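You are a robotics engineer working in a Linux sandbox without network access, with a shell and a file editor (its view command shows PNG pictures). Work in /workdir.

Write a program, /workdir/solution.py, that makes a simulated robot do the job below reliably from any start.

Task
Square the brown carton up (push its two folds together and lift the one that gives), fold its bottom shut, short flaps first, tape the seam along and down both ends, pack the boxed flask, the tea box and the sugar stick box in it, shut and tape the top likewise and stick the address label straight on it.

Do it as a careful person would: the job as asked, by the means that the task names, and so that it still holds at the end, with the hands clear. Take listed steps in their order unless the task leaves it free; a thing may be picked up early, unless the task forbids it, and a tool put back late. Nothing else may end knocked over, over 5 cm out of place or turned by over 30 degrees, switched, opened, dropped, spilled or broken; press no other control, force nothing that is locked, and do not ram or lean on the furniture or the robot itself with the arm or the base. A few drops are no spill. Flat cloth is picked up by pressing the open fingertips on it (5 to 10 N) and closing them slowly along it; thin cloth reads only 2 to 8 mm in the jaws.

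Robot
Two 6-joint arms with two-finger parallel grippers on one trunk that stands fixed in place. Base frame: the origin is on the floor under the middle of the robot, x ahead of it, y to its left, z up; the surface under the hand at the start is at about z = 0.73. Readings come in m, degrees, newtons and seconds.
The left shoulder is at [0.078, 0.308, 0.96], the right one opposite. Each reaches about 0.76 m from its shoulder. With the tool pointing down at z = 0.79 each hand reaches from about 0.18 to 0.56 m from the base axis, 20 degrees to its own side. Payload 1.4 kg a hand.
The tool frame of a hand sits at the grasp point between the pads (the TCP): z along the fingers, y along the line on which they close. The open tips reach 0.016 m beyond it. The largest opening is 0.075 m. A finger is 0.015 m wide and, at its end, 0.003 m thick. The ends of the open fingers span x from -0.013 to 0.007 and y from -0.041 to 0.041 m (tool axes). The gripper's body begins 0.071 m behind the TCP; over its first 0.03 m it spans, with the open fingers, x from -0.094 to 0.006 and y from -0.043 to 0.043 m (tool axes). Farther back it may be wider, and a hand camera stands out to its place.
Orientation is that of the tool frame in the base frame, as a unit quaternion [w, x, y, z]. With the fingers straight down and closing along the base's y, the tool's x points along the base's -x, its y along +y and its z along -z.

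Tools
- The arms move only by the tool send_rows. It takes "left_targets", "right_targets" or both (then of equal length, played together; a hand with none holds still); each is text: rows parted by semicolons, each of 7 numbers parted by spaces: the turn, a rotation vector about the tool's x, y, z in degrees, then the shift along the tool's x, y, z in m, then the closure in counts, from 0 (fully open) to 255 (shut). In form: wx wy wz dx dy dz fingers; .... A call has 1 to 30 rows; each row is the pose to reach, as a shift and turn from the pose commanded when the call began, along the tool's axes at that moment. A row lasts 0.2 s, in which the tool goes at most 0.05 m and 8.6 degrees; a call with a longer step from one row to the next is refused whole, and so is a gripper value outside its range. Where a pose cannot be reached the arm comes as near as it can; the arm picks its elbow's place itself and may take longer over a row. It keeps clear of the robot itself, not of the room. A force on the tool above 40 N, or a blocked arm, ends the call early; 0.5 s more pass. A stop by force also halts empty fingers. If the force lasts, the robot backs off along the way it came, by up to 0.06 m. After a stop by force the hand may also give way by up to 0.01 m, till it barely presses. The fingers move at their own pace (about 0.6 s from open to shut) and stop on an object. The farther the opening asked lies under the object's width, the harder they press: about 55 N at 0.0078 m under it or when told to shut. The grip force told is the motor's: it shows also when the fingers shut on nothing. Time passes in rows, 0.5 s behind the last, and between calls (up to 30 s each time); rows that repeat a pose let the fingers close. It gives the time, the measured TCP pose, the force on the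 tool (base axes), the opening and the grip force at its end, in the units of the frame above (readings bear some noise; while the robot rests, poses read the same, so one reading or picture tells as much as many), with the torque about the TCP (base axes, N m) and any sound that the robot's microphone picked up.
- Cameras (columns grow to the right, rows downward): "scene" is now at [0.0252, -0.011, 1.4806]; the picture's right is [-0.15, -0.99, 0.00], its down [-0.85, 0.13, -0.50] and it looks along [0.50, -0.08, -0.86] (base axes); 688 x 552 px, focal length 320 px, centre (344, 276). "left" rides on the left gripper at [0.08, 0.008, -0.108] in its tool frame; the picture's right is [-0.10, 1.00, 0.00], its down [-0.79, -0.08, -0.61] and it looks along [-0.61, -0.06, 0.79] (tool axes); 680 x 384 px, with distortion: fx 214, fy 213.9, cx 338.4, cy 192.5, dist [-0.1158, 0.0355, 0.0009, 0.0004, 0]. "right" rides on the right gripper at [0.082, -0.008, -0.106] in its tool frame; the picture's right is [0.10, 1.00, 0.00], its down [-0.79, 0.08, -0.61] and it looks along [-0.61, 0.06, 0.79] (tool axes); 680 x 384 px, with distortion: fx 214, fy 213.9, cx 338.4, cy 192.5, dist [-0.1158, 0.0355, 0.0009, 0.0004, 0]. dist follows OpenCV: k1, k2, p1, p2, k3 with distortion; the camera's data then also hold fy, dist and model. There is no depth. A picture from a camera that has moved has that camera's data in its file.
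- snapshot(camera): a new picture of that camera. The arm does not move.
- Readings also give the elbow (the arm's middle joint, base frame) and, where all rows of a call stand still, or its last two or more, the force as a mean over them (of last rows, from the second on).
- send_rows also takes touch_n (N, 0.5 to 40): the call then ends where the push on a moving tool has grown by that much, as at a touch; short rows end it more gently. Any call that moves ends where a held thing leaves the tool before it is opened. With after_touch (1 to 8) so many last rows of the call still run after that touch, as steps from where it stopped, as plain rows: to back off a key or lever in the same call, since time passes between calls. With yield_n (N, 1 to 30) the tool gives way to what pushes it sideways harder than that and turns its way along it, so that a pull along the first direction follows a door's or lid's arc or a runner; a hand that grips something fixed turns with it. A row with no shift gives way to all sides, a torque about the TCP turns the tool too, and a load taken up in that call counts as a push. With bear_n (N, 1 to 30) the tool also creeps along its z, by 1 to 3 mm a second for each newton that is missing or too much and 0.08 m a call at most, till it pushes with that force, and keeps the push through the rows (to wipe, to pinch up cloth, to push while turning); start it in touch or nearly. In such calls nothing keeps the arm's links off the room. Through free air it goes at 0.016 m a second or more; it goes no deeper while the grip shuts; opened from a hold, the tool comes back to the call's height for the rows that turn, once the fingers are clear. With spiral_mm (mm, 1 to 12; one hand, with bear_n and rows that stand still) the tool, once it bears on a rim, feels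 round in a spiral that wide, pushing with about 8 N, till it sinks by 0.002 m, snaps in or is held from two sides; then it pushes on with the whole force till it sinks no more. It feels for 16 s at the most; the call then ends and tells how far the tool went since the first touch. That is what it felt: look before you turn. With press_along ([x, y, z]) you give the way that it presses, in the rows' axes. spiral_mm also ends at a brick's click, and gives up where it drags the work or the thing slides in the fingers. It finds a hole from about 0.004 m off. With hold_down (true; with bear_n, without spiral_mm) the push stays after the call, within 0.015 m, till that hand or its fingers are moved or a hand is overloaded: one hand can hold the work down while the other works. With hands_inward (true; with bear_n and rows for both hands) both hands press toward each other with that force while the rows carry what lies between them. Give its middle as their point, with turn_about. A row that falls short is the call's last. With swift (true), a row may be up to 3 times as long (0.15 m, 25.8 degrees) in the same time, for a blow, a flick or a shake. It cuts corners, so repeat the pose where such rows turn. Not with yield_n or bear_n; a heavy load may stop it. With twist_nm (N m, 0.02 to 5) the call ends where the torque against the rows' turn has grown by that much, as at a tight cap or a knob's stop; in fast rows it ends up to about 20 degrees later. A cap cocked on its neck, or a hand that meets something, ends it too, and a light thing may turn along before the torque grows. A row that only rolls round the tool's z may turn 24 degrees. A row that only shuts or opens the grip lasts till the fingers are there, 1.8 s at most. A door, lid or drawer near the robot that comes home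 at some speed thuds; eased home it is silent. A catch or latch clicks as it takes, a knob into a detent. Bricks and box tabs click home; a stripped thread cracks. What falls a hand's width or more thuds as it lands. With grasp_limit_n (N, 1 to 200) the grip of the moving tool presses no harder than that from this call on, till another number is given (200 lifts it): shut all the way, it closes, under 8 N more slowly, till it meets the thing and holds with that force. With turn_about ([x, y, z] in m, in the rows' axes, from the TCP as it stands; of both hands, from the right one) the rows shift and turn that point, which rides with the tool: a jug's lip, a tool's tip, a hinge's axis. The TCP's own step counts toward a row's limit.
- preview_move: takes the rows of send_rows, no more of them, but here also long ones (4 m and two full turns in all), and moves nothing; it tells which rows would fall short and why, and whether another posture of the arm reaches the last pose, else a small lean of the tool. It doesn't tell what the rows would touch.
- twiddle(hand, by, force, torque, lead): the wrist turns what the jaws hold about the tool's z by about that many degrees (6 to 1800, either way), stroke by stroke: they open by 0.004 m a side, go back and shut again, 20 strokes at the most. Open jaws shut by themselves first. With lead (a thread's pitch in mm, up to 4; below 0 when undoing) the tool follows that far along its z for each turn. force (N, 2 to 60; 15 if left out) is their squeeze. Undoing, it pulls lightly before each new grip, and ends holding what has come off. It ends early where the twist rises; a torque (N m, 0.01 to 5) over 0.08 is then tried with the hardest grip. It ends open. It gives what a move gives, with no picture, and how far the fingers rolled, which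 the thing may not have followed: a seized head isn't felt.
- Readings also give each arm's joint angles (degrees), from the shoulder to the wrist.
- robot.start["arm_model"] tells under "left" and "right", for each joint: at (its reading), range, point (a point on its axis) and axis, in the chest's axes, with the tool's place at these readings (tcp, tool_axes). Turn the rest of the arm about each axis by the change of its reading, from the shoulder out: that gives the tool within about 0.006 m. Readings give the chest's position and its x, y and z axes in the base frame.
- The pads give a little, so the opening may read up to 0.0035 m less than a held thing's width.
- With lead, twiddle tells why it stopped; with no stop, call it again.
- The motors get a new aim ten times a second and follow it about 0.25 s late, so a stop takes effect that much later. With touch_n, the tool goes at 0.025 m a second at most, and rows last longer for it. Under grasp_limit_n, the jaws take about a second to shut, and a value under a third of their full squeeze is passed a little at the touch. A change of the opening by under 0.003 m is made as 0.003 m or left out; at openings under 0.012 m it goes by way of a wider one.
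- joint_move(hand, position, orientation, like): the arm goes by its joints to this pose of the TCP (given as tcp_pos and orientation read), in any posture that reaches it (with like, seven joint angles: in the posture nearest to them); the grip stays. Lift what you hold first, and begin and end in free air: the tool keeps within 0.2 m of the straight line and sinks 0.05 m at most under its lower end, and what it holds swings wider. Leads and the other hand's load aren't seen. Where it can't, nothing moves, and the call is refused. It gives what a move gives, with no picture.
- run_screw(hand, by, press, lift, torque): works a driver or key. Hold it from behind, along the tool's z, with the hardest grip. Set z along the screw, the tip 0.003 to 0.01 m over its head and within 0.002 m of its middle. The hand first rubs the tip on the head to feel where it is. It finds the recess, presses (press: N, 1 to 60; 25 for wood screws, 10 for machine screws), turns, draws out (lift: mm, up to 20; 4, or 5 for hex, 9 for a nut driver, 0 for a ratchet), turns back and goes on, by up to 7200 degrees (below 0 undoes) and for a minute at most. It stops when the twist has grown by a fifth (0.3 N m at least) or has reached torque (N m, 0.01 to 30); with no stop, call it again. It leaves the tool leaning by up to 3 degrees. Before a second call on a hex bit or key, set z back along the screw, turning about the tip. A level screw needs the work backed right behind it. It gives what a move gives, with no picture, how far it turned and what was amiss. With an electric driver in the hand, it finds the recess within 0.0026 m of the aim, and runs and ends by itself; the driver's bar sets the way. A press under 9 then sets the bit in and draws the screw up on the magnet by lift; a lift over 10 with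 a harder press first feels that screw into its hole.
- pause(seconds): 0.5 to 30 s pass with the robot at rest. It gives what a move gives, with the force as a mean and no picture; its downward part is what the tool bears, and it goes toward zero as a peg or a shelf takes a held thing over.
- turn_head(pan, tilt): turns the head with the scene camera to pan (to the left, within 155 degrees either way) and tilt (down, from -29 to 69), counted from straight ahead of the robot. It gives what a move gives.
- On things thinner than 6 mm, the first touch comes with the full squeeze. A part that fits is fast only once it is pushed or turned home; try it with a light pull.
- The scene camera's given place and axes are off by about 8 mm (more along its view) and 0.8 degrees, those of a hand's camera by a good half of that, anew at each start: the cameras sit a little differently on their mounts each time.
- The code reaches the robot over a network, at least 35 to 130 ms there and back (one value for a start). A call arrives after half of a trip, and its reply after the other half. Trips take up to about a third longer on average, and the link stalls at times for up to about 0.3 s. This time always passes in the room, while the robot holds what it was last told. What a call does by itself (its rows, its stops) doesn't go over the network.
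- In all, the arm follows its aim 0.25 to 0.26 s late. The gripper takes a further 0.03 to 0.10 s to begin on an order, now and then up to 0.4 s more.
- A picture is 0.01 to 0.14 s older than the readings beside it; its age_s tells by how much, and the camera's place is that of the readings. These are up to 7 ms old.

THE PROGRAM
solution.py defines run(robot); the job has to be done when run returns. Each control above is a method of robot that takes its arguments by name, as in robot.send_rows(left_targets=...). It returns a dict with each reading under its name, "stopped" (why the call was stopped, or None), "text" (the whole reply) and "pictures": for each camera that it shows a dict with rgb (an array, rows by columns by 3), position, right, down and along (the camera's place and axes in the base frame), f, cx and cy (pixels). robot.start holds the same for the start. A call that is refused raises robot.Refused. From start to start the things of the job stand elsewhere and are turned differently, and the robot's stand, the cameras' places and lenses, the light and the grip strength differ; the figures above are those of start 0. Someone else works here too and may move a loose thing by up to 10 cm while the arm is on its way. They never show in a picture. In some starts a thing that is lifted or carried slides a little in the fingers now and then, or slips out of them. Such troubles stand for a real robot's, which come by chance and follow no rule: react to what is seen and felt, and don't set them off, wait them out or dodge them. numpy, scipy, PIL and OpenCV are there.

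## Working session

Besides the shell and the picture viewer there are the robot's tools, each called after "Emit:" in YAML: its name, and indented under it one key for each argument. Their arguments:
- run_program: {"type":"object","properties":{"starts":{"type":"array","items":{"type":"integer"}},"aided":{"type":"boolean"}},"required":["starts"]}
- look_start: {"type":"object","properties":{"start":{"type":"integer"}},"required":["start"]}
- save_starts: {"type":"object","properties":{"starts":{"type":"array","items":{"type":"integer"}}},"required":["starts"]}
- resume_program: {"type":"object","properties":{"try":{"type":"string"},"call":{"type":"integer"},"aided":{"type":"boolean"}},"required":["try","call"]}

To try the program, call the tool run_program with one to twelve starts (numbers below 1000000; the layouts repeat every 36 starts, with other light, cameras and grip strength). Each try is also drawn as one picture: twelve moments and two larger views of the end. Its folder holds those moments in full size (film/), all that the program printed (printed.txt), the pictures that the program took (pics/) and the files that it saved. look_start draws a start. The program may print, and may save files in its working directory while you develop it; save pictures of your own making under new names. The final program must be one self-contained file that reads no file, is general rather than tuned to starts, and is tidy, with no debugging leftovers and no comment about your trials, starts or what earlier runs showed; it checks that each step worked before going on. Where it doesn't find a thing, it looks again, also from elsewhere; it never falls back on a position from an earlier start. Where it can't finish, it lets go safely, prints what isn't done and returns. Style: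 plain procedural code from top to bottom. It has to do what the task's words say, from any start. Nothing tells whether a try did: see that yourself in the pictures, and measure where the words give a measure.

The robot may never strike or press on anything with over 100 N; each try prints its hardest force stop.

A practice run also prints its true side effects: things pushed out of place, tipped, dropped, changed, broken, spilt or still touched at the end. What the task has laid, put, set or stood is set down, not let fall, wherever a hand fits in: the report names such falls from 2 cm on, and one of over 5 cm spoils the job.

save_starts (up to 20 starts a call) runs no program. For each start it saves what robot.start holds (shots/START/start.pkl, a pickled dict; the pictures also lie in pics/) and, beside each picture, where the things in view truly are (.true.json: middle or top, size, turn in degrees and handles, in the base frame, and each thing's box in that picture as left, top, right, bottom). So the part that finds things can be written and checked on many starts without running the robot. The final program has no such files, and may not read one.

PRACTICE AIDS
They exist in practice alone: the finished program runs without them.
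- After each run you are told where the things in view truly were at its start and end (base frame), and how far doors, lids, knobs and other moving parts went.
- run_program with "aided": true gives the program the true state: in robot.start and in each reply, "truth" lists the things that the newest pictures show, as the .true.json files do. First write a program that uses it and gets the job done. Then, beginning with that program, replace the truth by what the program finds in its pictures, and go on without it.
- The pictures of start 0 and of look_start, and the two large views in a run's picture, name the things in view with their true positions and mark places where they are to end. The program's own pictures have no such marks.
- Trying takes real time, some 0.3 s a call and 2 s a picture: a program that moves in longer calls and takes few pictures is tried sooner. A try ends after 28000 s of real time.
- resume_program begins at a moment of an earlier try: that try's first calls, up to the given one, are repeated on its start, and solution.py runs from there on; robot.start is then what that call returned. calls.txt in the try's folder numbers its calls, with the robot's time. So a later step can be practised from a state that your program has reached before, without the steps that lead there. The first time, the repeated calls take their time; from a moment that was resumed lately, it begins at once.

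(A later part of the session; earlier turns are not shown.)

```bash
cd /workdir; cat src/5_close.py
```

```text
# ---------------------------------------------------------------- folding the flaps

# A `box` is the middle of the standing carton's rim and its yaw. Places on it are counted along the seam toward the hand's
# own end, across it toward the far wall, and up from the rim.
LAST = 72


def at_box(hand, box, place, toe, lean, spin=0, width=0.0, spot=(0.003, 0, 0.016), push=(0, 0, 0), twist=0.0):
    """The hand's `spot` at a place on the box; the tool points down, toed toward the middle and leant toward the far wall."""
    centre, yaw = box
    axes = np.column_stack([SIDE[hand] * heading(yaw + 90), heading(yaw), Z])
    R = turn(Z, yaw) @ turn(Y, -lean) @ turn(X, -SIDE[hand] * toe) @ tool(spin, 90)
    point = centre + axes @ place
    return way(point - R @ spot, R, width, axes @ push, point, -twist * heading(yaw + 90))


def on_short_flap(hand, box, up, width, pull=0.0):
    return at_box(hand, box, (0.1218, -0.01, up), 0, 35, 0, width, push=(pull, 0, 0))


def behind_short_flap(hand, box, angle, radius, push=0.0, off=0.004):
    """The inner finger on the outside of a short flap that is folded by `angle`."""
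    place = (0.1218 + off * cos(angle) - radius * sin(angle), -0.01, radius * cos(angle) + off * sin(angle) - 0.0045)
    return at_box(hand, box, place, 0, 35, 0, WIDE, (0.003, -SIDE[hand] * 0.0395, 0.016), (-push * cos(angle), 0, -push * sin(angle)))


def on_long_flap(box, side, angle, width=0.0, down=4.0, twist=0.45, out=0.0, rise=0.0):
    """The left hand pinching the end of the far (1) or near (-1) long flap, which is folded by `angle`."""
    place = (0.09 + out, side * (0.085 - 0.062 * sin(angle) + 0.002 * cos(angle)), 0.062 * cos(angle) + 0.002 * sin(angle) + rise)
    return at_box("left", box, place, 68 if side > 0 else 62, side * angle, -90, width, push=(0, 0, -down), twist=side * twist)


def edge_on(box, place, toe, lean, down=0.0, back=0.0):
    """The right hand with the long edge of its shut fingers underneath, along the seam."""
    return at_box("right", box, place, toe, lean, -90, spot=(-0.013, 0, 0.016), push=(0, -back, -down))


def on_far_flap(box, up, down=0.0):
    return edge_on(box, (0.01, 0.022, up), 32, np.interp(up, (0.02, 0.1), (0, 12)), down, 0.2 * down)


def across(box, up, down=0.0, along=-0.02):
    """The right hand's long edge across the seam."""
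    R, seam = tool(box[1], 46), box[0] + (0.004 + up) * Z + along * heading(box[1] + 90)
    return way(seam + 0.035 * heading(box[1]) - R @ [-0.013, 0, 0.016], R, 0.0, -down * Z, seam)


def astride(box, up, down=0.0, out=0.0):
    """The left hand with a fingertip on each long flap. It pushes a little along the seam, too, which spares its wrist."""
    return at_box("left", box, (0.095 + out, 0, up), 45, 0, -90, 0.044, (0.007, 0, 0.016), (-down / 6, 0, -down))


def pinching_ease(box, things):
    return min(ease(hand, [on_short_flap(hand, box, 0.125, 0.06), on_short_flap(hand, box, 0.055, 0, 3)], things) for hand in HANDS)


def folding_ease(box, things):
    short = [[on_short_flap(hand, box, 0.125, 0.06), behind_short_flap(hand, box, 0, 0.11, 0, 0.02), behind_short_flap(hand, box, 115, 0.054, 7)] for hand in HANDS]
    left = [on_long_flap(box, 1, 0, 0.06, 0, 0, 0.06, 0.03), on_long_flap(box, 1, LAST), on_long_flap(box, -1, LAST)]
    right = [edge_on(box, (-0.058, -0.02, 0.12), 38, 15), edge_on(box, (-0.058, -0.036, -0.016), 38, 3, 5), on_far_flap(box, 0.006, 8)]
    return min(ease("left", short[0] + left, things), ease("right", short[1] + right, things))


def bend(flaps, angle):
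    """Notes how far flaps, by their numbers, have been folded at the most."""
    STATE["bent"][flaps] = np.maximum(STATE["bent"][flaps], angle)


def square_by_short_flaps(box, goal):
    """Pulls the carton square between both hands and sets it in place."""
    def pinch(box, *stage):
        return lambda hand: on_short_flap(hand, box, *stage)

    for hand in HANDS:
        travel(hand, pinch(box, 0.125, 0.06)(hand))
    confirm_carton()
    both(pinch(box, 0.11, 0.06), pinch(box, 0.055, 0.06), speed=0.08)
    both(pinch(box, 0.055, 0), grasp_limit_n=15)
    check(all(opening(hand) > 0.0015 for hand in HANDS), "a short flap isn't in the jaws")
    both(*[pinch(blend(box, goal, part), 0.057, 0, 3) for part in (0.25, 0.5, 0.75, 1)], speed=0.07, spin=25)
    note_carton(STATE["form"], goal)
    both(pinch(goal, 0.057, 0), pinch(goal, 0.057, 0.04), pinch(goal, 0.057, 0.04), pinch(goal, 0.105, 0.04), speed=0.08)


def fold_short_flaps():
    """Folds the short flaps past level, so that they stay mostly down."""
    form, box = STATE["form"], find_carton()

    def fold(*stage):
        return lambda hand: behind_short_flap(hand, box, *stage)

    if not STATE["bent"].any():
        if pinching_ease(box, obstacles("carton")) < -1:
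            box = tow(PLAN["shut " + form])
        square_by_short_flaps(box, on_rim(form, PLAN["shut " + form]))
        box = on_rim(form, PLAN["shut " + form])
    else:
        for hand in HANDS:
            travel(hand, fold(0, 0.115, 0, 0.02)(hand))
    both(fold(0, 0.115, 0, 0.02), fold(0, 0.072, 0, 0.02), speed=0.1)
    bend([0, 2], 90)
    both(*[fold(angle, 0.068, 3) for angle in (0, 15, 30)], fold(45, 0.068, 3.5), fold(60, 0.063, 4), fold(75, 0.056, 5), fold(90, 0.052, 5), speed=0.06)
    both(fold(125 if form == "bottom up" else 115, 0.054, 7), speed=0.05)
    check(all(lag(hand)[2] < 0.025 for hand in HANDS), "a short flap doesn't go down")
    bend([0, 2], 118)
    both(fold(90, 0.052, 2), fold(60, 0.06), fold(18, 0.13), speed=0.08)
    note_carton(form, box, sprung_back())


def pinch_long_flap(box, side, angle, out=0.0):
    move("left", on_long_flap(box, side, angle, 0.06, 0, 0, 0.05, 0.01), on_long_flap(box, side, angle, 0.06, 0, 0, out), speed=0.08)
    move("left", on_long_flap(box, side, angle, 0, 0, 0, out), grasp_limit_n=50)
    check(opening("left") > 0.0012, "a long flap isn't in the jaws")


def steer(box, goal, *hold):
    """Slides and turns the carton by its pinched near flap."""
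    move("left", *[on_long_flap(blend(box, goal, part), -1, *hold) for part in np.linspace(0.1, 1, 10)], speed=0.06, spin=20)


def steer_back():
    """Takes a half-shut carton back to where its flaps are folded, if it stands elsewhere."""
    form, box, near = STATE["form"], find_carton(), sprung_back()[1]
    goal = on_rim(form, PLAN["shut " + form])
    if apart(box, goal) > 0.04:
        travel("left", on_long_flap(box, -1, near, 0.06, 0, 0, 0.06, 0.03))
        pinch_long_flap(box, -1, near, -0.005)
        steer(box, goal, near, 0, 1, 0, -0.005)
        note_carton(form, goal, sprung_back())
        move("left", *[on_long_flap(goal, -1, near, 0.03, 0, 0, out) for out in (0, 0, 0.06)], speed=0.08)
        rest("left")


def roll_long_flap(box, side, angles, out=0.0):
    move("left", *[on_long_flap(box, side, angle, 0, 2 if side < 0 and angle < 50 else 4, out=out) for angle in angles], speed=0.05, spin=20)
    bend([2 + side], angles[-1] - skew("left"))
    check(skew("left") < 15, "a long flap doesn't go down")


def fold_long_flaps():
    """Rolls the far flap over the short ones while the right hand holds these down, then the near one. The left hand keeps hold of that."""
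    form, box, (_, near, _, far) = STATE["form"], find_carton(), sprung_back()
    travel("left", on_long_flap(box, 1, far, 0.06, 0, 0, 0.06, 0.03))
    travel("right", edge_on(box, (-0.058, -0.02, 0.12), 38, 15) if near < 15 else edge_on(box, (0.01, -0.02, 0.12), 34, 12))
    confirm_carton()
    if near < 15:
        move("right", edge_on(box, (-0.05, -0.03, 0.08), 42, 6), edge_on(box, (-0.05, -0.036, 0.06), 46, 3), speed=0.08, grasp_limit_n=200)
        trim("right")
        move("right", edge_on(box, (-0.066, -0.036, 0.045), 48, 3), edge_on(box, (-0.066, -0.036, 0.01), 40, 3, 3),
             edge_on(box, (-0.058, -0.036, -0.016), 38, 3, 5), speed=0.05)
        check(lag("right")[2] < 0.015, "the short flaps don't go down")
    pinch_long_flap(box, 1, far)
    roll_long_flap(box, 1, np.linspace(far, 52, 5)[1:])
    untrim("right")
    if near < 15:
        move("right", edge_on(box, (-0.04, -0.036, 0.06), 38, 6), edge_on(box, (0.01, -0.02, 0.11), 34, 12), speed=0.08)
    roll_long_flap(box, 1, (55, 64, LAST))
    move("right", on_far_flap(box, 0.1), on_far_flap(box, 0.04), speed=0.1)
    follow({"right": [on_far_flap(box, 0.022), on_far_flap(box, 0.016, 7)],
            "left": [on_long_flap(box, 1, LAST), on_long_flap(box, 1, LAST, 0, 1, 0.1)]}, speed=0.05)
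    move("left", *[on_long_flap(box, 1, LAST, 0.014, 0, 0, out) for out in (0, 0, 0.06)], speed=0.08)
    move("right", on_far_flap(box, 0.006, 8), speed=0.05)
    bend([3], 90)
    box = find_carton((90, near, 90, 86))
    move("left", on_long_flap(box, 1, 0, 0.06, 0, 0, 0.06, 0.02), on_long_flap(box, -1, near, 0.06, 0, 0, 0.06, 0.01), speed=0.1)
    pinch_long_flap(box, -1, near, -0.005)
    roll_long_flap(box, -1, np.linspace(near, LAST, 7)[1:], -0.005)
    move("right", on_far_flap(box, 0.03, 2), edge_on(box, (0.1, 0, 0.13), 20, 25), speed=0.08)
    note_carton(form, box, (90, LAST, 90, 84))
    return box


def hold_shut(box):
    """Turns the carton by its near flap to where it is taped, and changes the left hand's hold to one on top of both flaps."""
    form = STATE["form"]
    goal = on_rim(form, PLAN["tape " + form])
    held = blend(box, goal, 1.07 if form == "upright" else 1)
    steer(box, held, LAST + 5, 0, 2)
    note_carton(form, goal, (90, LAST, 90, 84))
    box = find_carton()
    travel("right", across(box, 0.09))
    move("right", across(box, 0.03), speed=0.08, grasp_limit_n=200)
    trim("right")
    follow({"right": [across(box, 0.02), across(box, 0.016, 8)],
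            "left": [on_long_flap(held, -1, LAST), on_long_flap(held, -1, LAST, 0, 1, 0.1)]}, speed=0.06)
    move("left", *[on_long_flap(held, -1, LAST, 0.014, 0, 0, 0, 0.005)] * 2, on_long_flap(held, -1, LAST, 0.014, 0, 0, 0.045, 0.02), speed=0.08)
    move("right", across(box, 0, 13), speed=0.06)
    box = find_carton((90, 75, 90, 90))
    move("left", astride(box, 0.05, 0, 0.06), astride(box, 0.04), astride(box, 0.012), speed=0.1)
    follow({"left": [astride(box, 0.004), astride(box, 0.004, 15)], "right": [across(box, 0, 13), across(box, 0)]}, speed=0.05)
    bend([1], 90)
    untrim("right")
    move("right", across(box, 0.06), speed=0.1)
    rest("right")
    check(lag("left")[2] < 0.01, "the long flaps don't lie flat")
    return find_carton(SHUT)


# ---------------------------------------------------------------- taping

ROLLER = np.array([0.1415, -0.0505, 0.029])
WALL = 0.1355


def rolling(box, along, up, tilt, ahead=0.0, down=0.0, aside=0.0, grasp=FOR_TAPING):
    """The gun upright with its roller over the seam, nose down but for `tilt`, pushing ahead along the seam and down."""
    centre, yaw = box
    forward_way = heading(yaw + 90)
    nose = -cos(tilt) * Z - sin(tilt) * forward_way
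    axes = np.column_stack([nose, np.cross(-heading(yaw), nose), -heading(yaw)])
    roller = centre + along * forward_way + aside * heading(yaw) + (0.004 + up) * Z
    return holding(grasp, roller - axes @ ROLLER, axes, push=ahead * forward_way - down * Z, at=ROLLER)


def roller_on(box):
    """Where the roller is along the seam, beside it and over the shut flaps."""
    _, spot, grip = ARMS["right"]["grasp"]
    across, along, up = (point_of("right", (ROLLER - spot) @ grip) - box[0]) @ turn(Z, box[1])
    return along, across, up - 0.004


def steadying(box, up, down=0.0):
    """The left hand on the taped far flap, clear of the gun."""
    R, tip = tool(box[1] - 142, 43), box[0] + turn(Z, box[1]) @ [0.058, -0.008, 0.004 + up]
    return way(tip - R @ [-0.013, 0, 0.016], R, 0.0, -down * Z, tip)


def beside(box):
    return at_box("left", box, (0.1, 0.15, 0.06), 45, 0, -90)


def taping_ease(box, things):
    gun = [rolling(box, *stage) for stage in ((-0.17, -0.04, 0), (-WALL, -0.06, 0, 6), (0.02, 0.012, 20, 1, 6), (WALL, -0.06, 45, -6),
                                              (WALL, -0.06, 25, -6), (0.14, 0.01, 45), (0.16, 0.04, 15))]
    left = [on_long_flap(box, -1, LAST + 5), on_long_flap(box, -1, LAST, 0.014, 0, 0, 0.045, 0.02), astride(box, 0.05, 0, 0.06),
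            astride(box, 0.004, 15), beside(box), steadying(box, 0.05), steadying(box, 0, 10)]
    between = min(arms_apart(steadying(box, 0, 10), rolling(box, *stage)) for stage in ((0.1, 0.012, 42, 1, 6), (0.14, 0.01, 45, 1, 5)))
    return min(ease("right", gun, things, cover(FOR_TAPING)), ease("right", [across(box, 0.09), across(box, 0, 13)], things),
               ease("left", left, things), (between - 0.035) / 0.03)


def roll(box, *stages, speed=0.05):
    """Takes the roller through stages and steers it back toward the seam. Tells whether tape was heard to unwind."""
    move("right", *[rolling(box, *stage, aside=STATE["aside"], grasp=ARMS["right"]["grasp"]) for stage in stages], speed=speed)
    STATE["aside"] = np.clip(STATE["aside"] - 0.6 * roller_on(box)[1], -0.015, 0.015)
    return "rip" in str(STATE["last"].get("heard"))


def note_slip():
    """Sees how the gun has slid and turned in the fingers, and allows for that from now on."""
    view, (p, R) = look(), pose("right")
    drawn = np.linalg.norm((view["colour"] - STATE["drawings"])[..., :2], axis=-1) < 0.12
    parts, evidence = shape("gun", dict(view, hidden=drawn | view["hidden"] & (view["colour"][..., 2] < -0.8)))[:2]

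    def grasp(slip):
        return "gun", HANDLE + [slip[0], 0, slip[1]], turn(Y, slip[2]) @ FOR_TAPING[2]

    def model(slip):
        _, spot, grip = grasp(slip)
        return [p + (part - spot) @ grip @ R.T for part in parts]

    slip, match = locate(view, model, evidence, [np.zeros(3)], (0.002, 0.008, 5))
    if match > 0.5:
        ARMS["right"]["grasp"] = grasp(slip)
        check(abs(slip[2]) < 14, "the gun has slid too far in the fingers")


def start_strip(box):
    """Takes the gun and rolls it up the first end wall, while the left hand keeps the flaps shut. Returns where the roller met that wall."""
    for _ in range(4):
        try:
            pick_up("right", FOR_TAPING, THINGS["gun"][1])
            travel("right", rolling(box, -0.17, -0.04, 0))
            note_slip()
            move("right", rolling(box, -0.155, -0.06, 0, grasp=ARMS["right"]["grasp"]), speed=0.06)
            trim("right")
            STATE["aside"] = 0.0
            heard = [roll(box, (-WALL, -0.06, 0), (-WALL, -0.06, 0, 6), speed=0.04)]
            wall = roller_on(box)[0]
            heard.append(roll(box, (wall, -0.025, 2, 6, -1.5), speed=0.04))
            if any(heard):
                return wall
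            roll(box, (-WALL, -0.04, 0), (-0.17, -0.04, 0))
            raise Trouble("the tape doesn't take hold")
        except Trouble as trouble:
            print("Starting the strip: %s." % trouble)
            move("left", astride(box, 0.004, 15))
            let_go("right")
            rest("right")
            ready_gun()
    raise Trouble("the strip can't be started")


def mount_edge(box, wall):
    """Pushes the roller up the first wall till it slips over the edge, and sets it on the flaps."""
    for up in np.arange(-0.005, 0.04, 0.005):
        roll(box, (wall, up, 5, 5, -1.5), speed=0.04)
        if roller_on(box)[0] > wall + 0.014:
            break
    along, _, up = roller_on(box)
    along = max(along - 0.004, wall + 0.024)
    roll(box, (along, up, 8, 1, 1), (along, 0.012, 8, 0.5, 7), speed=0.06)
    return along


def run_strip(box, wall):
    """Rolls the strip on along the seam and down the other end wall, and cuts it."""
    along = mount_edge(box, wall)
    while along > wall - 0.01 and roller_on(box)[0] > wall + 0.02:
        along -= 0.006
        roll(box, (along, 0.012, 8, 0, 6))
    if roller_on(box)[2] < -0.005:
        roll(box, (wall, -0.025, 5), (wall, -0.025, 5, 5))
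        mount_edge(box, wall)
    roll(box, (-0.06, 0.012, 8, 1, 6))
    roll(box, (-0.02, 0.012, 10, 1, 7))
    check(roller_on(box)[2] > -0.012, "the roller isn't on the seam")
    move("left", astride(box, 0.004), astride(box, 0.04, 0, 0.02), beside(box), speed=0.1)
    lead = 0.0
    for along, tilt in ((0.02, 20), (0.06, 32), (0.1, 42)):
        roll(box, (along - lead, 0.012, tilt, 1, 6), speed=0.06)
        lead += roller_on(box)[0] - along
    move("left", steadying(box, 0.05), steadying(box, 0.01), speed=0.1)
    move("left", steadying(box, 0, 10), speed=0.08)
    end_strip(box, along - lead)
    untrim("right")
    move("left", steadying(box, 0), steadying(box, 0.04), beside(box), speed=0.1)


def end_strip(box, start):
    """Drops the roller over the last edge, rolls it up that wall nearly to the edge and down again, and cuts the tape."""
    for highest in (-0.019, -0.028):
        for along in np.arange(start + 0.01, 0.18, 0.01):
            if roller_on(box)[2] > -0.008:
                roll(box, (along, 0.01, 45, 1, 5))
        roll(box, (0.14, -0.04, 45), (WALL, -0.04, 45, -6))
        wall, _, height = roller_on(box)
        for up in np.arange(-0.034, 0, 0.006):
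            if roller_on(box)[2] < highest:
                roll(box, (WALL, up, 45, -6), speed=0.04)
        if roller_on(box)[0] > wall - 0.005 and roller_on(box)[2] < -0.005:
            break
    low = np.clip(-0.1 - height, -0.075, -0.055)
    roll(box, (WALL, low, 45, -6, 1), speed=0.04)
    roll(box, (WALL, low, 25, -6), speed=0.04)
    roll(box, (0.145, -0.055, 27), (0.16, -0.03, 25), speed=0.06)
    roll(box, (0.16, 0.04, 15), speed=0.06)


def bare_length(view, box, path):
    """How much of a path over the carton, given along the seam and up from the rim at every 2 mm, shows bare card."""
    points = box[0] + np.array([along * heading(box[1] + 90) + up * Z for along, up in path])
    red = np.array([map_coordinates(view["colour"][..., 0], project(view, points + aside * heading(box[1])).T[::-1], order=1)
                    for aside in (-0.01, 0, 0.01, -0.045, 0.045)])
    return 0.002 * ((red.min(0) > 0.75 * BROWN[0]) & (red[:3].mean(0) < red[3:].mean(0) + 0.055)).sum()


def before_first_wall(box):
    """A way from which the right hand's camera sees the end wall that faces away from the robot."""
    ways = [way(box[0] + turn(Z, box[1]) @ place, tool(box[1] + swing, pitch, roll), WIDE) for place, swing, pitch, roll in (
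        ((0, -0.2, 0.04), 0, 20, 0), ((0, -0.2, 0.08), -15, 35, -45), ((-0.05, -0.23, 0.04), -15, 20, 0), ((-0.1, -0.2, 0.08), -15, 20, -45))]
    return max(ways, key=lambda option: ease("right", [option], obstacles()))


def missing_tape():
    """How much of the seam and of the end walls' upper part is seen without tape."""
    box, down = find_carton(SHUT), np.arange(0, -0.04, -0.002)
    missing = bare_length(look(), box, [(along, 0.004) for along in np.arange(-0.135, 0.1235, 0.002)] + [(0.1235, up) for up in down])
    travel("right", before_first_wall(box))
    missing += bare_length(look("right"), box, [(-0.1235, up) for up in down])
    rest("right")
    return missing


def ready_gun():
    """Lays the gun so that it can be taken with the hand's camera toward its nose."""
    survey("gun")
    for _ in range(3):
        if STATE["attitude"] != ON_PLATE or grasp_ease("right", FOR_TAPING, THINGS["gun"], obstacles("gun")) < 0.3 or apart(THINGS["gun"], PLAN["gun"]) > 0.08:
            shift_gun(PLAN["gun"])


def hold_sealed():
    """Sets the left hand on flaps that a strip with gaps already holds."""
    form = STATE["form"]
    box = slide_to(PLAN["tape " + form])
    travel("left", astride(box, 0.04))
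    move("left", astride(box, 0.004), astride(box, 0.004, 15), speed=0.06)
    return find_carton(SHUT)


def well_taped():
    return missing_tape() < (0.009 if STATE["strips"] < 4 else 0.025)


def shut_and_tape(end):
    prepare("gun")
    if not STATE["sealed"] or not well_taped():
        ready_gun()
        if STATE["bent"].max() < 100:
            fold_short_flaps()
        elif not STATE["sealed"]:
            steer_back()
        box = hold_sealed() if STATE["sealed"] else hold_shut(fold_long_flaps())
        wall = start_strip(box)
        STATE["strips"] += 1
        run_strip(box, wall)
        put_down("right", PLAN["gun"])
        rest(*HANDS)
        check(well_taped(), "the tape has a gap")
    DONE.add(end + " taped")
    if end == "bottom":
        STATE.update(bent=np.zeros(4), sealed=False, strips=0)


def return_gun():
    survey("gun")
    shift_gun(PLAN["gun back"])
    (centre, yaw, _), place = THINGS["gun"], STATE["gun place"]
    check(STATE["attitude"] == ON_PLATE and np.linalg.norm(centre - place[0]) < 0.042 and abs(wrap(yaw - place[1])) < 25, "the gun isn't back in its place")
    DONE.add("gun back")
```

```bash
cd /workdir; cat src/3_things.py src/4_erect.py
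```

```text
# ---------------------------------------------------------------- moving loose things

# A grasp is a thing's name with the TCP's place and the tool's axes in the thing's own frame.
WEIGHT = {"flask": 2.5, "tea": 0.7, "sugar": 1.0, "gun": 3.8}
GUN_BALLS = np.array([[0.033, 0.0075, 0.029, 0.06], [0.1, -0.035, 0.029, 0.036], [0.135, -0.045, 0.029, 0.03],
                      [-0.09, -0.018, 0.029, 0.02], [-0.135, -0.018, 0.029, 0.02]])
HANDLE = np.array([-0.052, -0.018, 0.026])
FOR_TAPING = ("gun", HANDLE, tool(180, 105))


def box_grasp(name, pitch, ahead):
    return name, np.array([ahead, 0, THINGS[name][2][2] - 0.004]), tool(0, pitch)


def holding(grasp, origin, axes, width=0.0, borne=1.0, push=(0, 0, 0), at=(0, 0, 0)):
    """The way that puts a grasped thing's frame at `origin`, bears part of its weight and pushes at its point `at`."""
    name, spot, grip = grasp
    weight, balance = borne * WEIGHT[name] * Z, np.array([0.02 * (name == "gun"), 0, 0.025])
    twist = np.cross(axes @ (balance - spot), weight) + np.cross(axes @ (at - spot), push)
    return way(origin + axes @ spot, axes @ grip, width, weight + push, twist=twist)


def over(grasp, place, rise, width=0.0, borne=0.0):
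    return holding(grasp, place[0] + rise * Z, turn(Z, place[1]), width, borne)


def cover(grasp, size=None):
    """Balls, in the tool's axes, that cover a grasped thing."""
    name, spot, grip = grasp
    balls = GUN_BALLS
    if name in BOXES:
        length, width, height = size
        balls = np.array([[x, 0, height / 2, 0.65 * width] for x in np.linspace(-0.5, 0.5, 4) * (length - width)])
    return [np.c_[(balls[:, :3] - spot) @ grip, balls[:, 3]]]


def grasp_ease(hand, grasp, place, things):
    return ease(hand, [over(grasp, place, rise, WIDE) for rise in (0, 0.075)], things)


def pick_up(hand, grasp, yaw):
    """Takes a thing, whose yaw is counted as `yaw`, and lifts it a little."""
    name = grasp[0]
    place = THINGS[name] = (THINGS[name][0], yaw, THINGS[name][2])
    travel(hand, over(grasp, place, 0.06, WIDE))
    if find(name, look(hand)) and apart(place, THINGS[name]) < (0.022 if name == "gun" else 0.015):
        place = blend(place, (THINGS[name][0], yaw + wrap(THINGS[name][1] - yaw, 180)), 0 if name == "gun" else 0.6)
    else:
        rest(hand)
        survey(name)
        check(apart(place, THINGS[name]) < 0.012, "the %s was moved" % name)
        travel(hand, over(grasp, place, 0.06, WIDE))
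    move(hand, over(grasp, place, 0.04, WIDE), speed=0.1)
    trim(hand)
    move(hand, over(grasp, place, 0, WIDE), speed=0.08)
    check(lag(hand)[2] < 0.01, "the fingers don't get down beside the " + name)
    move(hand, over(grasp, place, 0), grasp_limit_n=200 if name == "gun" else 14)
    check(opening(hand) > 0.015, "the %s isn't in the jaws" % name)
    length, width, height = THINGS.pop(name)[2]
    if name in BOXES and abs(opening(hand) + 0.001 - height) < abs(opening(hand) + 0.001 - width):
        width, height = height, width
    ARMS[hand].update(held=cover(grasp, (length, width, height)), grasp=grasp, source=(*place[:2], (length, width, height)))
    move(hand, over(grasp, place, 0.01, borne=1), over(grasp, place, 0.075, borne=1), speed=0.08)
    glance()


def vacant(place, size):
    return all(gap((*place[:2], size), THINGS[name]) > 0.003 for name in BOXES if name in THINGS)


def put_down(hand, place):
    grasp = ARMS[hand]["grasp"]
    travel(hand, over(grasp, place, 0.075, borne=1))
    glance()
    check(vacant(place, ARMS[hand]["source"][2]), "something lies where the %s is to go" % grasp[0])
    trim(hand)
    move(hand, over(grasp, place, 0.015, borne=1), speed=0.08)
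    if lag(hand)[2] > 0.012:
        move(hand, over(grasp, place, 0.075, borne=1), speed=0.08)
        raise Trouble("the %s doesn't get down to the table" % grasp[0])
    move(hand, over(grasp, place, 0, borne=1), over(grasp, place, -0.004), speed=0.05)
    width = min(opening(hand) + 0.025, WIDE)
    ARMS[hand]["held"] = []
    THINGS[grasp[0]] = (*place[:2], ARMS[hand]["source"][2])
    move(hand, over(grasp, place, 0, width))
    move(hand, over(grasp, place, 0.07, width), speed=0.1)


def put_back(hand):
    """Sets down what a hand holds where it came from, or on the nearest free spot."""
    centre, yaw, size = ARMS[hand]["source"]
    spots = [(centre + distance * heading(angle), yaw) for distance in (0, 0.03, 0.06, 0.09, 0.12) for angle in range(0, 360, 45)]
    free = [spot for spot in spots if vacant(spot, size) and grasp_ease(hand, ARMS[hand]["grasp"], spot, obstacles()) > 0]
    put_down(hand, (free + spots)[0])


def let_go(hand):
    """Sets down what a hand holds, or opens it, and draws it back."""
    untrim(hand)
    if ARMS[hand]["held"] and opening(hand) > 0.015:
        put_back(hand)
    else:
        (p, R), width = pose(hand), min(opening(hand) + 0.015, WIDE)
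        ARMS[hand]["held"] = []
        move(hand, *[way(p, R, width)] * 3, way(p - 0.06 * R[:, 2] + 0.02 * Z, R, width), speed=0.08)


def gun_grasp(start, goal, things):
    """How well the gun can be carried from one place to another, and the best grasp for that."""
    best = -np.inf, None
    for axes in [tool(0, pitch) for pitch in (65, 55, 72, 45, 38)] + [tool(180, pitch) for pitch in (105, 90, 75)]:
        rating = min(grasp_ease("right", ("gun", HANDLE, axes), place, things) for place in (start, goal))
        if rating > best[0]:
            best = rating, ("gun", HANDLE, axes)
    return best


def leading(hold, part, turned, tip, width=0.0):
    """The right hand on the gun, which is part of the way to its working place, turned, and tipped over about its length.
    The hold is a spot on the gun, the end to which the hand points, and the hand's pitch, swing and lean."""
    (centre, yaw, _), (roll, droop), (spot, end, pitch, swing, lean) = THINGS["gun"], STATE["attitude"], hold
    grip = gun_frame((0, 0, 0), roll, droop)[1].T @ turn(Z, swing) @ turn(X, lean) @ tool(end, pitch)
    x = *(centre + part * (PLAN["gun"][0] + 0.04 * X - centre))[:2], yaw + turned
    middle, axes = gun_frame(x, roll + tip, np.interp(abs(tip), (0, 55, 84), (droop, 0, 19)))
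    p, R = middle + axes @ spot, axes @ grip
    lowest = (p + R @ TIP)[2] - abs(R[2, 1]) * (width / 2 + 0.003)
    return way(p + max(TABLE + 0.003 - lowest, 0) * Z, R, width)


def best_stroke():
    """The hold on the gun's handle or roller, and the stroke, that gain most. The hand may be askew, to reach further."""
    (centre, yaw, _), (roll, droop), things = THINGS["gun"], STATE["attitude"], obstacles("gun")
    middle, axes = gun_frame((0, 0, 0), roll, droop)
    parts = [middle - TABLE * Z + part @ axes.T for part in (ROLL, NOSE)]
    bulk = [(centre + turn(Z, yaw) @ (part.mean(0) * (1, 1, 0)), yaw, np.r_[np.ptp(part, axis=0)[:2], part[:, 2].max()] - 0.015) for part in parts]
    strokes = [(part, turned, 0) for part in (1, 0.6, 0.3) for turned in (part * wrap(PLAN["gun"][1] - yaw), 0)]
    strokes += [(1, turned, {90: -55, 180: 84, 270: 55}[roll]) for turned in range(-175, 176, 25) if roll]
    spots = [(x, -0.018, 0) for x in (-0.075, -0.1, -0.13)] + [(0.1415, -0.0505, 0)]
    best = -np.inf, None, None
    for hold in product(spots, (0, 180), (42, 55, 70, 90, 105, 118), (0, -25, 25), (0, -25, 25, -48, 48)):
        roller = hold[0][0] > 0
        askew = abs(hold[3]) + abs(hold[4]) + 30 * roller
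        reach = min(ease("right", [leading(hold, 0, 0, 0, WIDE)], things + bulk[:2 - roller]), 0.5)
        for part, turned, tip in strokes:
            gain = 0.15 * part + (0.6 - abs(turned) / 500 if tip else 0.15 * bool(turned)) - askew / 100 - abs(hold[0][0])
            if reach + gain > best[0] and not (askew and tip or roller and turned):
                p, R = leading(hold, part, turned, tip)[:2]
                rating = min(reach, ease("right", [leading(hold, part, turned, 0), way(p, R, 0.05), way(p - 0.07 * R[:, 2] + 0.02 * Z, R, 0.05)], things))
                best = max(best, (rating + gain, hold, (part, turned, tip)))
    check(best[0] > -2, "the gun lies out of reach")
    return best[1:]


def lead_gun():
    """Draws the gun over the table toward its working place, and there tips it on to its next side unless it lies flat."""
    hold, (part, turned, tip) = best_stroke()
    (p, R), steps = leading(hold, 0, 0, 0, WIDE)[:2], np.linspace(0.125, 1, 8)
    travel("right", way(p - 0.05 * R[:, 2] + 0.03 * Z, R, WIDE))
    move("right", way(p - 0.04 * R[:, 2], R), speed=0.08)
    trim("right")
    move("right", way(p, R), speed=0.06)
    move("right", leading(hold, 0, 0, 0, 0.055), leading(hold, 0, 0, 0), speed=0.03, grasp_limit_n=15 if any(hold[3:]) or hold[0][0] > 0 else 200)
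    move("right", *[leading(hold, k * part, k * turned, 0) for k in steps], *[leading(hold, part, turned, k * tip) for k in steps], speed=0.06, spin=25)
    width = min(opening("right") + 0.03, WIDE)
    p, R = leading(hold, part, turned, tip, width)[:2]
    THINGS["gun"] = blend(THINGS["gun"], PLAN["gun"], part)[0], THINGS["gun"][1] + turned, THINGS["gun"][2]
    move("right", *[way(p, R, width)] * 4, way(p - 0.08 * R[:, 2], R, width), speed=0.06)
    rest("right")


def shift_gun(goal):
    """Carries the gun to a place. If it lies too far out or not on its side plate, that is put right first."""
    for _ in range(8):
        rating, grasp = gun_grasp(THINGS["gun"], goal, obstacles("gun"))
        if STATE["attitude"] == ON_PLATE and (rating > 0.15 or apart(THINGS["gun"], PLAN["gun"]) < 0.07):
            pick_up("right", grasp, THINGS["gun"][1])
            put_down("right", goal)
            rest("right")
            survey("gun")
            return
        lead_gun()
        survey("gun")
    raise Trouble("the gun can't be laid flat within reach")


def towing(box, hold, up, width=0.0):
    """A hand from above on a standing flap. The hold is the flap's number, the place along it, and the hand's swing and pitch."""
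    flap, along, swing, pitch = hold
    outward = box[1] + 90 * (flap + 1)
    R, tip = tool(outward + swing, pitch), box[0] + turn(Z, outward) @ [(0.1218, 0.0868)[flap % 2], along, up]
    return way(tip - R @ TIP, R, width)


def tow(place):
    """Draws the open carton by one of its flaps to a place, or as far toward it as one hold reaches."""
    start, things, goal = find_carton(), obstacles("carton"), on_rim(STATE["form"], place)

    def rating(option):
        hand, part, *hold = option
        return part + min(0.6, ease(hand, [towing(box, hold, up, 0.05) for box in (start, blend(start, goal, part)) for up in (0.055, 0.12)], things))

    hand, part, *hold = max(product(HANDS, (1, 0.6), range(4), (0, -0.045, 0.045), (-90, 90), (75, 62, 90, 110, 125)), key=rating)
    goal = blend(start, goal, part)
    travel(hand, towing(start, hold, 0.125, 0.06))
    confirm_carton()
    move(hand, towing(start, hold, 0.058, 0.06), speed=0.08)
    move(hand, towing(start, hold, 0.058), grasp_limit_n=40)
    check(opening(hand) > 0.0012, "a flap isn't in the jaws")
    move(hand, *[towing(blend(start, goal, part), hold, 0.06) for part in np.linspace(0.1, 1, 10)], speed=0.06, spin=20)
    note_carton(STATE["form"], goal)
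    move(hand, *[towing(goal, hold, up, 0.04) for up in (0.06, 0.06, 0.06, 0.125)], speed=0.08)
    rest(hand)
    return find_carton()


def dragging(place, spot, rise=0.0, push=(0, 0, 0)):
    """Open fingertips on a spot of the carton's top: how far to the left of its middle, how high, and the hand's swing."""
    along, top, swing = spot
    R, tip = tool(place[1] + swing, 80), on_table(*place[0][:2]) + along * heading(place[1] + 90) + (top + rise) * Z
    return way(tip - R @ TIP, R, WIDE, push, tip)


def drag(start, goal, spots, press):
    """Slides the carton over the table with fingertips pressed on each hand's spot. Only two hands can turn it."""
    def through(*stages, speed):
        follow({hand: [dragging(blend(start, goal, part), spot, rise, press * (0.45 * pull * pulls[hand] - down * Z))
                       for part, rise, down, pull in stages] for hand, spot in spots.items()}, speed=speed, spin=20)

    goal, pulls = blend(start, goal, 1 + min(0.4, 0.02 / len(spots) / apart(start, goal))), {}
    for hand, spot in spots.items():
        shift = dragging(goal, spot)[0] - dragging(start, spot)[0]
        pulls[hand] = shift / max(np.linalg.norm(shift), 0.02)
        travel(hand, dragging(start, spot, 0.05))
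    confirm_carton()
    through((0, 0.015, 0, 0), speed=0.08)
    trim(*spots)
    through((0, 0, 0, 0), (0, 0, 1, 0), speed=0.05)
    through(*[(part, 0, 1, 1) for part in (0, 0.25, 0.5, 0.75, 1)], speed=0.06)
    through((1, 0, 1, 0), (1, 0, 0, 0), (1, 0.06, 0, 0), speed=0.08)


def slide_to(goal):
    """Slides the shut carton to a place, unless it is near enough, and returns how it then stands."""
    box = find_carton(SHUT)
    for _ in range(3):
        if apart(box, (goal[0], box[1])) > 0.02:
            drag(box, (goal[0], box[1]), {"right": (0, RIM[STATE["form"]] + 0.004, 0)}, 8)
            note_carton(STATE["form"], (goal[0], box[1]), SHUT)
            rest("right")
            box = find_carton(SHUT)
    return box


# ---------------------------------------------------------------- squaring and turning the carton

# The flat carton gives only to a push right at the level of its creases. Each hand gets an edge of a fingertip to that
# level by standing its other finger on the table.
SPAN = 0.41
LEFT_EDGE = np.array([0, -0.003, 0.016])
RIGHT_EDGE = np.array([0, 0.0128, 0.016])
FOR_TURNING = {"left": (0.16, 0.008, -50), "right": (-0.08, 0.013, 0)}


def at_left_fold(flat, out=0.0, rise=0.0, push=0.0, down=0.0):
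    centre, yaw = flat[:2]
    v, R = heading(yaw + 90), tool(yaw - 68, 50, -90)
    edge = centre + (SPAN / 2 + out) * v + (0.0037 + rise) * Z
    return way(edge - R @ LEFT_EDGE, R, 0, -push * v - down * Z, edge)


def at_right_fold(flat, span, tilt, push=0.0, down=0.0, rise=0.0):
    """The finger's edge `span` from the left fold, on a line tilted up from the table, pushing toward that fold."""
    centre, yaw = flat[:2]
    v, R = heading(yaw + 90), tool(yaw + 68, 67, 90)
    edge = centre + (SPAN / 2 - span * cos(tilt)) * v + (0.01 + span * sin(tilt) + rise) * Z
    return way(edge - R @ RIGHT_EDGE, R, 0.019, push * (cos(tilt) * v - sin(tilt) * Z) - down * Z, edge)


def opened_to(flat, angle):
    """The side of the right hand's shut fingers leads the lifted fold to where the walls stand at this angle."""
    centre, yaw = flat[:2]
    v, lean = heading(yaw + 90), np.interp(angle, (60, 105, 125), (5, 33, 40))
    across, up = 0.237 + 0.167 * cos(angle), 0.167 * sin(angle)
    slope = np.interp(angle, (90, 120), (np.degrees(np.arctan2(up, across)), 85))
    R = turn(Z, yaw) @ turn(X, -lean) @ turn(Y, -np.interp(lean, (20, 40), (8, 22))) @ tool(0, 90)
    point = centre + (SPAN / 2 - across) * v + (0.008 + up) * Z
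    return way(point - R @ [0, 0.007, 0.006], R, 0, 3 * (cos(slope) * v - sin(slope) * Z), point)


def tube_of(flat):
    return flat[0] + 0.1 * heading(flat[1] + 90), flat[1]


def turning_ease(places, things):
    return min(ease(hand, [dragging(place, spot, rise) for place in places for rise in (0, 0.06)], things) for hand, spot in FOR_TURNING.items())


def squaring_ease(flat, things):
    flat = (flat[0] + 0.018 * heading(flat[1] + 90), flat[1])
    return min(ease("left", [at_left_fold(flat, 0, 0, 6, 5), at_left_fold(flat, 0.07, 0.06), at_left_fold(flat, 0.14, 0.18)], things),
               ease("right", [at_right_fold(flat, SPAN + 0.035, 0), at_right_fold(flat, SPAN, 20, 18), opened_to(flat, 105), opened_to(flat, 145)], things))


def pop_open(flat):
    """Pushes the two folds together and lifts the right one till the walls part.
    Returns where the carton then lies, and how far out the left hand stands."""
    yaw, v = flat[1], heading(flat[1] + 90)
    flat, clear_of = (flat[0] + 0.018 * v, yaw), SPAN + 0.035
    travel("left", at_left_fold(flat, 0, 0.06))
    travel("right", at_right_fold(flat, clear_of, 0, rise=0.06))
    confirm_carton()
    follow({"left": [at_left_fold(flat, 0, 0.015)], "right": [at_right_fold(flat, clear_of, 0, rise=0.015)]}, speed=0.1, grasp_limit_n=200)
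    trim(*HANDS)
    follow({"left": [at_left_fold(flat), at_left_fold(flat, down=5)],
            "right": [at_right_fold(flat, clear_of, 0), at_right_fold(flat, clear_of, 0, down=2.5)]}, speed=0.04)
    rise = lag("right")[2]
    move("right", at_right_fold(flat, SPAN, 0, 1, 0.5, rise), at_right_fold(flat, SPAN, 0, 8, 1, rise), speed=0.04)
    fold = point_of("right", RIGHT_EDGE) + SPAN * v
    out = (point_of("left", LEFT_EDGE) - fold) @ v
    check(-0.015 < out < 0.025, "the fingers aren't at the folds")
    flat = (flat[0] + ((fold - flat[0]) @ v - SPAN / 2) * v, yaw)
    follow({"left": [at_left_fold(flat, out, 0, 3, 5)] * 4, "right": [at_right_fold(flat, SPAN, tilt, 9, -0.5) for tilt in (2, 8, 14, 20)]}, speed=0.1)
    for push in range(11, 28, 2):
        follow({"left": [at_left_fold(flat, out, 0, 0.4 * push, 4)] * 6, "right": [at_right_fold(flat, SPAN, 20, push, -0.5)] * 6}, speed=0.08)
        if np.linalg.norm(point_of("right", RIGHT_EDGE) - fold) < SPAN - 0.02:
            return flat, out
    follow({"left": [at_left_fold(flat, out, 0, 2, 4)] * 3, "right": [at_right_fold(flat, SPAN, tilt, 7) for tilt in (20, 10, 0)]}, speed=0.1)
    raise Trouble("the folds don't give")


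def over_fold(flat, out, first):
    """Leads the lifted fold on from the angle `first` to well past square, so that it springs back to about square."""
    angles = np.linspace(first, 102, 6)
    follow({"left": [at_left_fold(flat, out, 0, 2, 3)] * 6, "right": [opened_to(flat, angle) for angle in angles]}, speed=0.06)
    move("left", at_left_fold(flat, out + 0.003), at_left_fold(flat, 0.07, 0.06), at_left_fold(flat, 0.14, 0.18))
    THINGS.pop("flat", None)
    note_carton("lying", (flat[0] + 0.085 * heading(flat[1] + 90), flat[1]))
    move("right", *[opened_to(flat, angle) for angle in (*range(115, 146, 10), 145, *range(140, 80, -10))], speed=0.06)
    p, R = pose("right")
    move("right", way(p - 0.05 * heading(flat[1] + 90) + 0.05 * Z, R), speed=0.08)
    rest(*HANDS)
    recognise_carton()


def square_carton():
    if STATE["form"] == "lying":
        (centre, yaw), angle = find_carton(), max(80 + STATE["shear"], 5)
        flat = (centre - 0.0815 * heading(yaw + 90), yaw)
        travel("left", at_left_fold(flat, 0.008, 0.04))
        travel("right", opened_to((flat[0] - 0.03 * heading(yaw + 90) + 0.03 * Z, yaw), angle))
        move("left", at_left_fold(flat, 0.008), at_left_fold(flat, 0.008, down=3), speed=0.05)
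        move("right", opened_to((flat[0] - 0.03 * heading(yaw + 90), yaw), angle), speed=0.06)
        over_fold(flat, 0.003, angle)
        return
    prepare("flat")
    for _ in range(4):
        flat, goal = THINGS["flat"], PLAN["square"]
        turning = abs(flat[1] - goal[1]) > 4 and turning_ease((flat, goal), obstacles("flat")) > 0
        goal = goal if turning else (goal[0], flat[1])
        if turning or apart(flat, goal) > 0.014:
            drag(flat, goal, FOR_TURNING if turning else {"right": (0, 0.012, 0)}, 5)
            THINGS["flat"] = (*goal, flat[2])
            rest(*HANDS)
            survey("flat")
    over_fold(*pop_open(THINGS["flat"]), 60)


def foot_of(form, start, goal, part):
    """A lying carton's far lower edge, when that has slid this part of the way to where the carton is to stand."""
    depth, _, high = LYING[form]
    return blend((on_table(*start[0][:2]) + depth / 2 * heading(start[1]), start[1]), (goal[0] - (high / 2 - 0.002) * heading(goal[1]), goal[1]), part)


def trail(form, start, goal):
    """Footprints of the lower part of the carton while it is stood up."""
    stages = [(*foot_of(form, start, goal, part), behind, ahead) for part, behind, ahead in ((0.15, 0.11, 0.05), (0.45, 0.08, 0.07), (0.8, 0.05, 0.1))]
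    return [(foot + (ahead - behind) / 2 * heading(yaw), yaw, (ahead + behind, LYING[form][1], 0.075)) for foot, yaw, behind, ahead in stages]


def standing_up(form, start, goal, swing, k, pitch, flap, part, rise=0.0, back=0.0, width=0.0):
    """The right hand on the upper near flap of a lying carton, which is tipped by `k` about its far lower edge while that
    edge slides `part` of the way. The hand is pitched by `pitch` and swung by `swing`, the flap raised by `flap`."""
    (depth, _, high), (foot, yaw) = LYING[form], foot_of(form, start, goal, part)
    hinge = (depth - FLAP) * (sin(k) * Z - cos(k) * X) + (high - 0.004) * (cos(k) * Z + sin(k) * X)
    p = foot + rise * Z + turn(Z, yaw) @ (hinge + 0.07 * (sin(flap) * Z - cos(flap) * X) + back * (sin(pitch) * Z - cos(pitch) * X))
    return way(p, turn(Z, yaw) @ turn(Y, pitch) @ tool(swing, 0, -90), width, 0.5 * Z * (k > 0))


def standing_ease(form, start, goal, things, first=0):
    """How well the right hand can stand the carton up, and its best swing for that."""
    stages = ((0, 34, 0, 0, 0, 0.045, 0.05), (0, 34, 0, 0), (42, 42, 42, 0.4), (64, 64, 64, 1, 0.008), (78, 66, 66, 1), (90, 54, 88, 1, 0.02, 0.035, WIDE))[first:]
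    return max((ease("right", [standing_up(form, start, goal, swing, *stage) for stage in stages], things) - abs(swing - 20) / 300, swing)
               for swing in (0, 10, 20, 35))


def stand_up(goal):
    """Pinches the upper near flap and stands the carton on its far end. `goal` has the yaw of the way it tips."""
    form, start = STATE["form"], find_carton()
    swing = standing_ease(form, start, goal, obstacles("carton"))[1]

    def at(*stage):
        return standing_up(form, start, goal, swing, *stage)

    travel("right", at(0, 34, 0, 0, 0, 0.045, 0.05))
    confirm_carton()
    move("right", at(0, 34, 0, 0, 0, 0, 0.05), *[at(0, 34, 5, 0, 0, 0, 0.014)] * 3, at(22, 34, 27, 0, 0, 0, 0.014), speed=0.1, grasp_limit_n=15)
    move("right", at(22, 34, 30, 0))
    check(opening("right") > 0.0015, "the flap isn't in the jaws")
    move("right", at(34, 34, 34, 0.1, 0.004), at(42, 42, 42, 0.4, 0.012), at(55, 55, 55, 0.8, 0.012), at(64, 64, 64, 1, 0.008), speed=0.12, spin=30)
    move("right", at(66, 66, 66, 1, -0.002), at(78, 66, 66, 1, -0.002), speed=0.06, spin=25)
    note_carton(*(("bottom up", goal) if form == "lying" else ("upright", (goal[0], goal[1] + 90))))
    move("right", *[at(78, 66, 72, 1, 0, 0, 0.02)] * 2, at(84, 64, 84, 1, 0, 0, 0.03), at(90, 62, 92, 1, 0, 0, 0.04),
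         at(90, 62, 86, 1, 0, 0, WIDE), at(90, 54, 88, 1, 0.02, 0.035, WIDE), speed=0.06)
    rest("right")
    recognise_carton()


def stand_bottom_up():
    prepare()
    stand_up(PLAN["shut bottom up"])


HIGH_HOLD = ((0, 0.045, 0.035), (0, 0, 0.035, 3))
LOW_HOLD = ((0, 0.028, 0.005), (0, 0, 0, 5))
TIPPING = ((10, 0, 0.005, 5), (25, 0, 0.005, 5), (45, 0, 0.005, 5), (60, 0, 0.012, 5), (90, 0, 0.04, 5))


def pivot(start, goal, k):
    """The spot under the pinch at the near end of the bottom-up carton, and the way to its far end, toward which it is tipped by `k`."""
    first, last = on_table(*start[0][:2]) + 0.1 * heading(start[1] + 90), goal[0] + 0.04 * heading(goal[1])
    return first + (last - first) * min(k / 70, 1), np.interp(k, (25, 70), (start[1] - 90, goal[1]))


def swept(start, goal):
    """Footprints of the lower part of the carton on its way."""
    stages = [(*pivot(start, goal, k), ahead) for k, ahead in ((15, 0.204), (30, 0.176), (50, 0.14), (70, 0.13))]
    return [(near + (ahead - 0.03) / 2 * heading(yaw), yaw, (ahead + 0.03, 0.177, 0.08)) for near, yaw, ahead in stages]


def tumbling(hand, start, goal, k, out=0.0, rise=0.0, push=0.0):
    """A hand's outer finger on a long wall at that pinch."""
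    side, (near, yaw) = SIDE[hand], pivot(start, goal, k)
    outward = side * heading(yaw + 90)
    R = turn(Z, yaw) @ turn(Y, np.interp(k, (0, 90), (22, 84) if side > 0 else (44, 76)) - 90) @ turn(X, -side * 42) @ tool(0, 90)
    tip = near + (0.2235 * sin(k) + 0.128 * cos(k) + rise) * Z + (0.0885 + out) * outward
    return way(tip - R @ [-0.003, side * WIDE / 2, 0.016], R, WIDE, -push * outward + 0.4 * Z * (k > 0), tip)


def tumbling_ease(start, goal, stages, things):
    return min(ease(hand, [tumbling(hand, start, goal, *stage) for stage in stages], things) for hand in HANDS)


def lay_on_end():
    """Lifts the near end of the bottom-up carton between both hands till it hangs, and sets it down on its far end.
    Where the hands have no room for that, they first slide it by a higher hold."""
    prepare()
    start, roomy, goal = find_carton(), PLAN["lift"], PLAN["on end"]

    def at(*stage, place=None):
        return lambda hand: tumbling(hand, place or start, goal, *stage)

    for hand in HANDS:
        travel(hand, at(*HIGH_HOLD[0])(hand))
    confirm_carton()
    if apart(start, roomy) > 0.01:
        both(at(0, 0.015, 0.035), at(*HIGH_HOLD[1]), at(*HIGH_HOLD[1], place=blend(start, roomy, 0.5)),
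             *[at(0, out, 0.035, push, place=roomy) for out, push in ((0, 3), (0, 0), (0.04, 0))], speed=0.05)
        note_carton("bottom up", roomy, SHUT)
        start = find_carton()
    both(at(*LOW_HOLD[0]), at(0, 0.015), speed=0.12, grasp_limit_n=200)
    trim(*HANDS)
    both(at(*LOW_HOLD[1]), speed=0.06)
    both(*[at(*stage) for stage in TIPPING], speed=0.08, spin=30)
    both(at(90, 0, -0.008, 5), speed=0.06)
    untrim(*HANDS)
    both(at(90), at(90, 0.02), at(90, 0.05, 0.03), speed=0.1)
    note_carton("on end", goal)
    rest(*HANDS)
    recognise_carton()


def stand_upright():
    prepare()
    stand_up((PLAN["pack"][0], PLAN["pack"][1] - 90))
```

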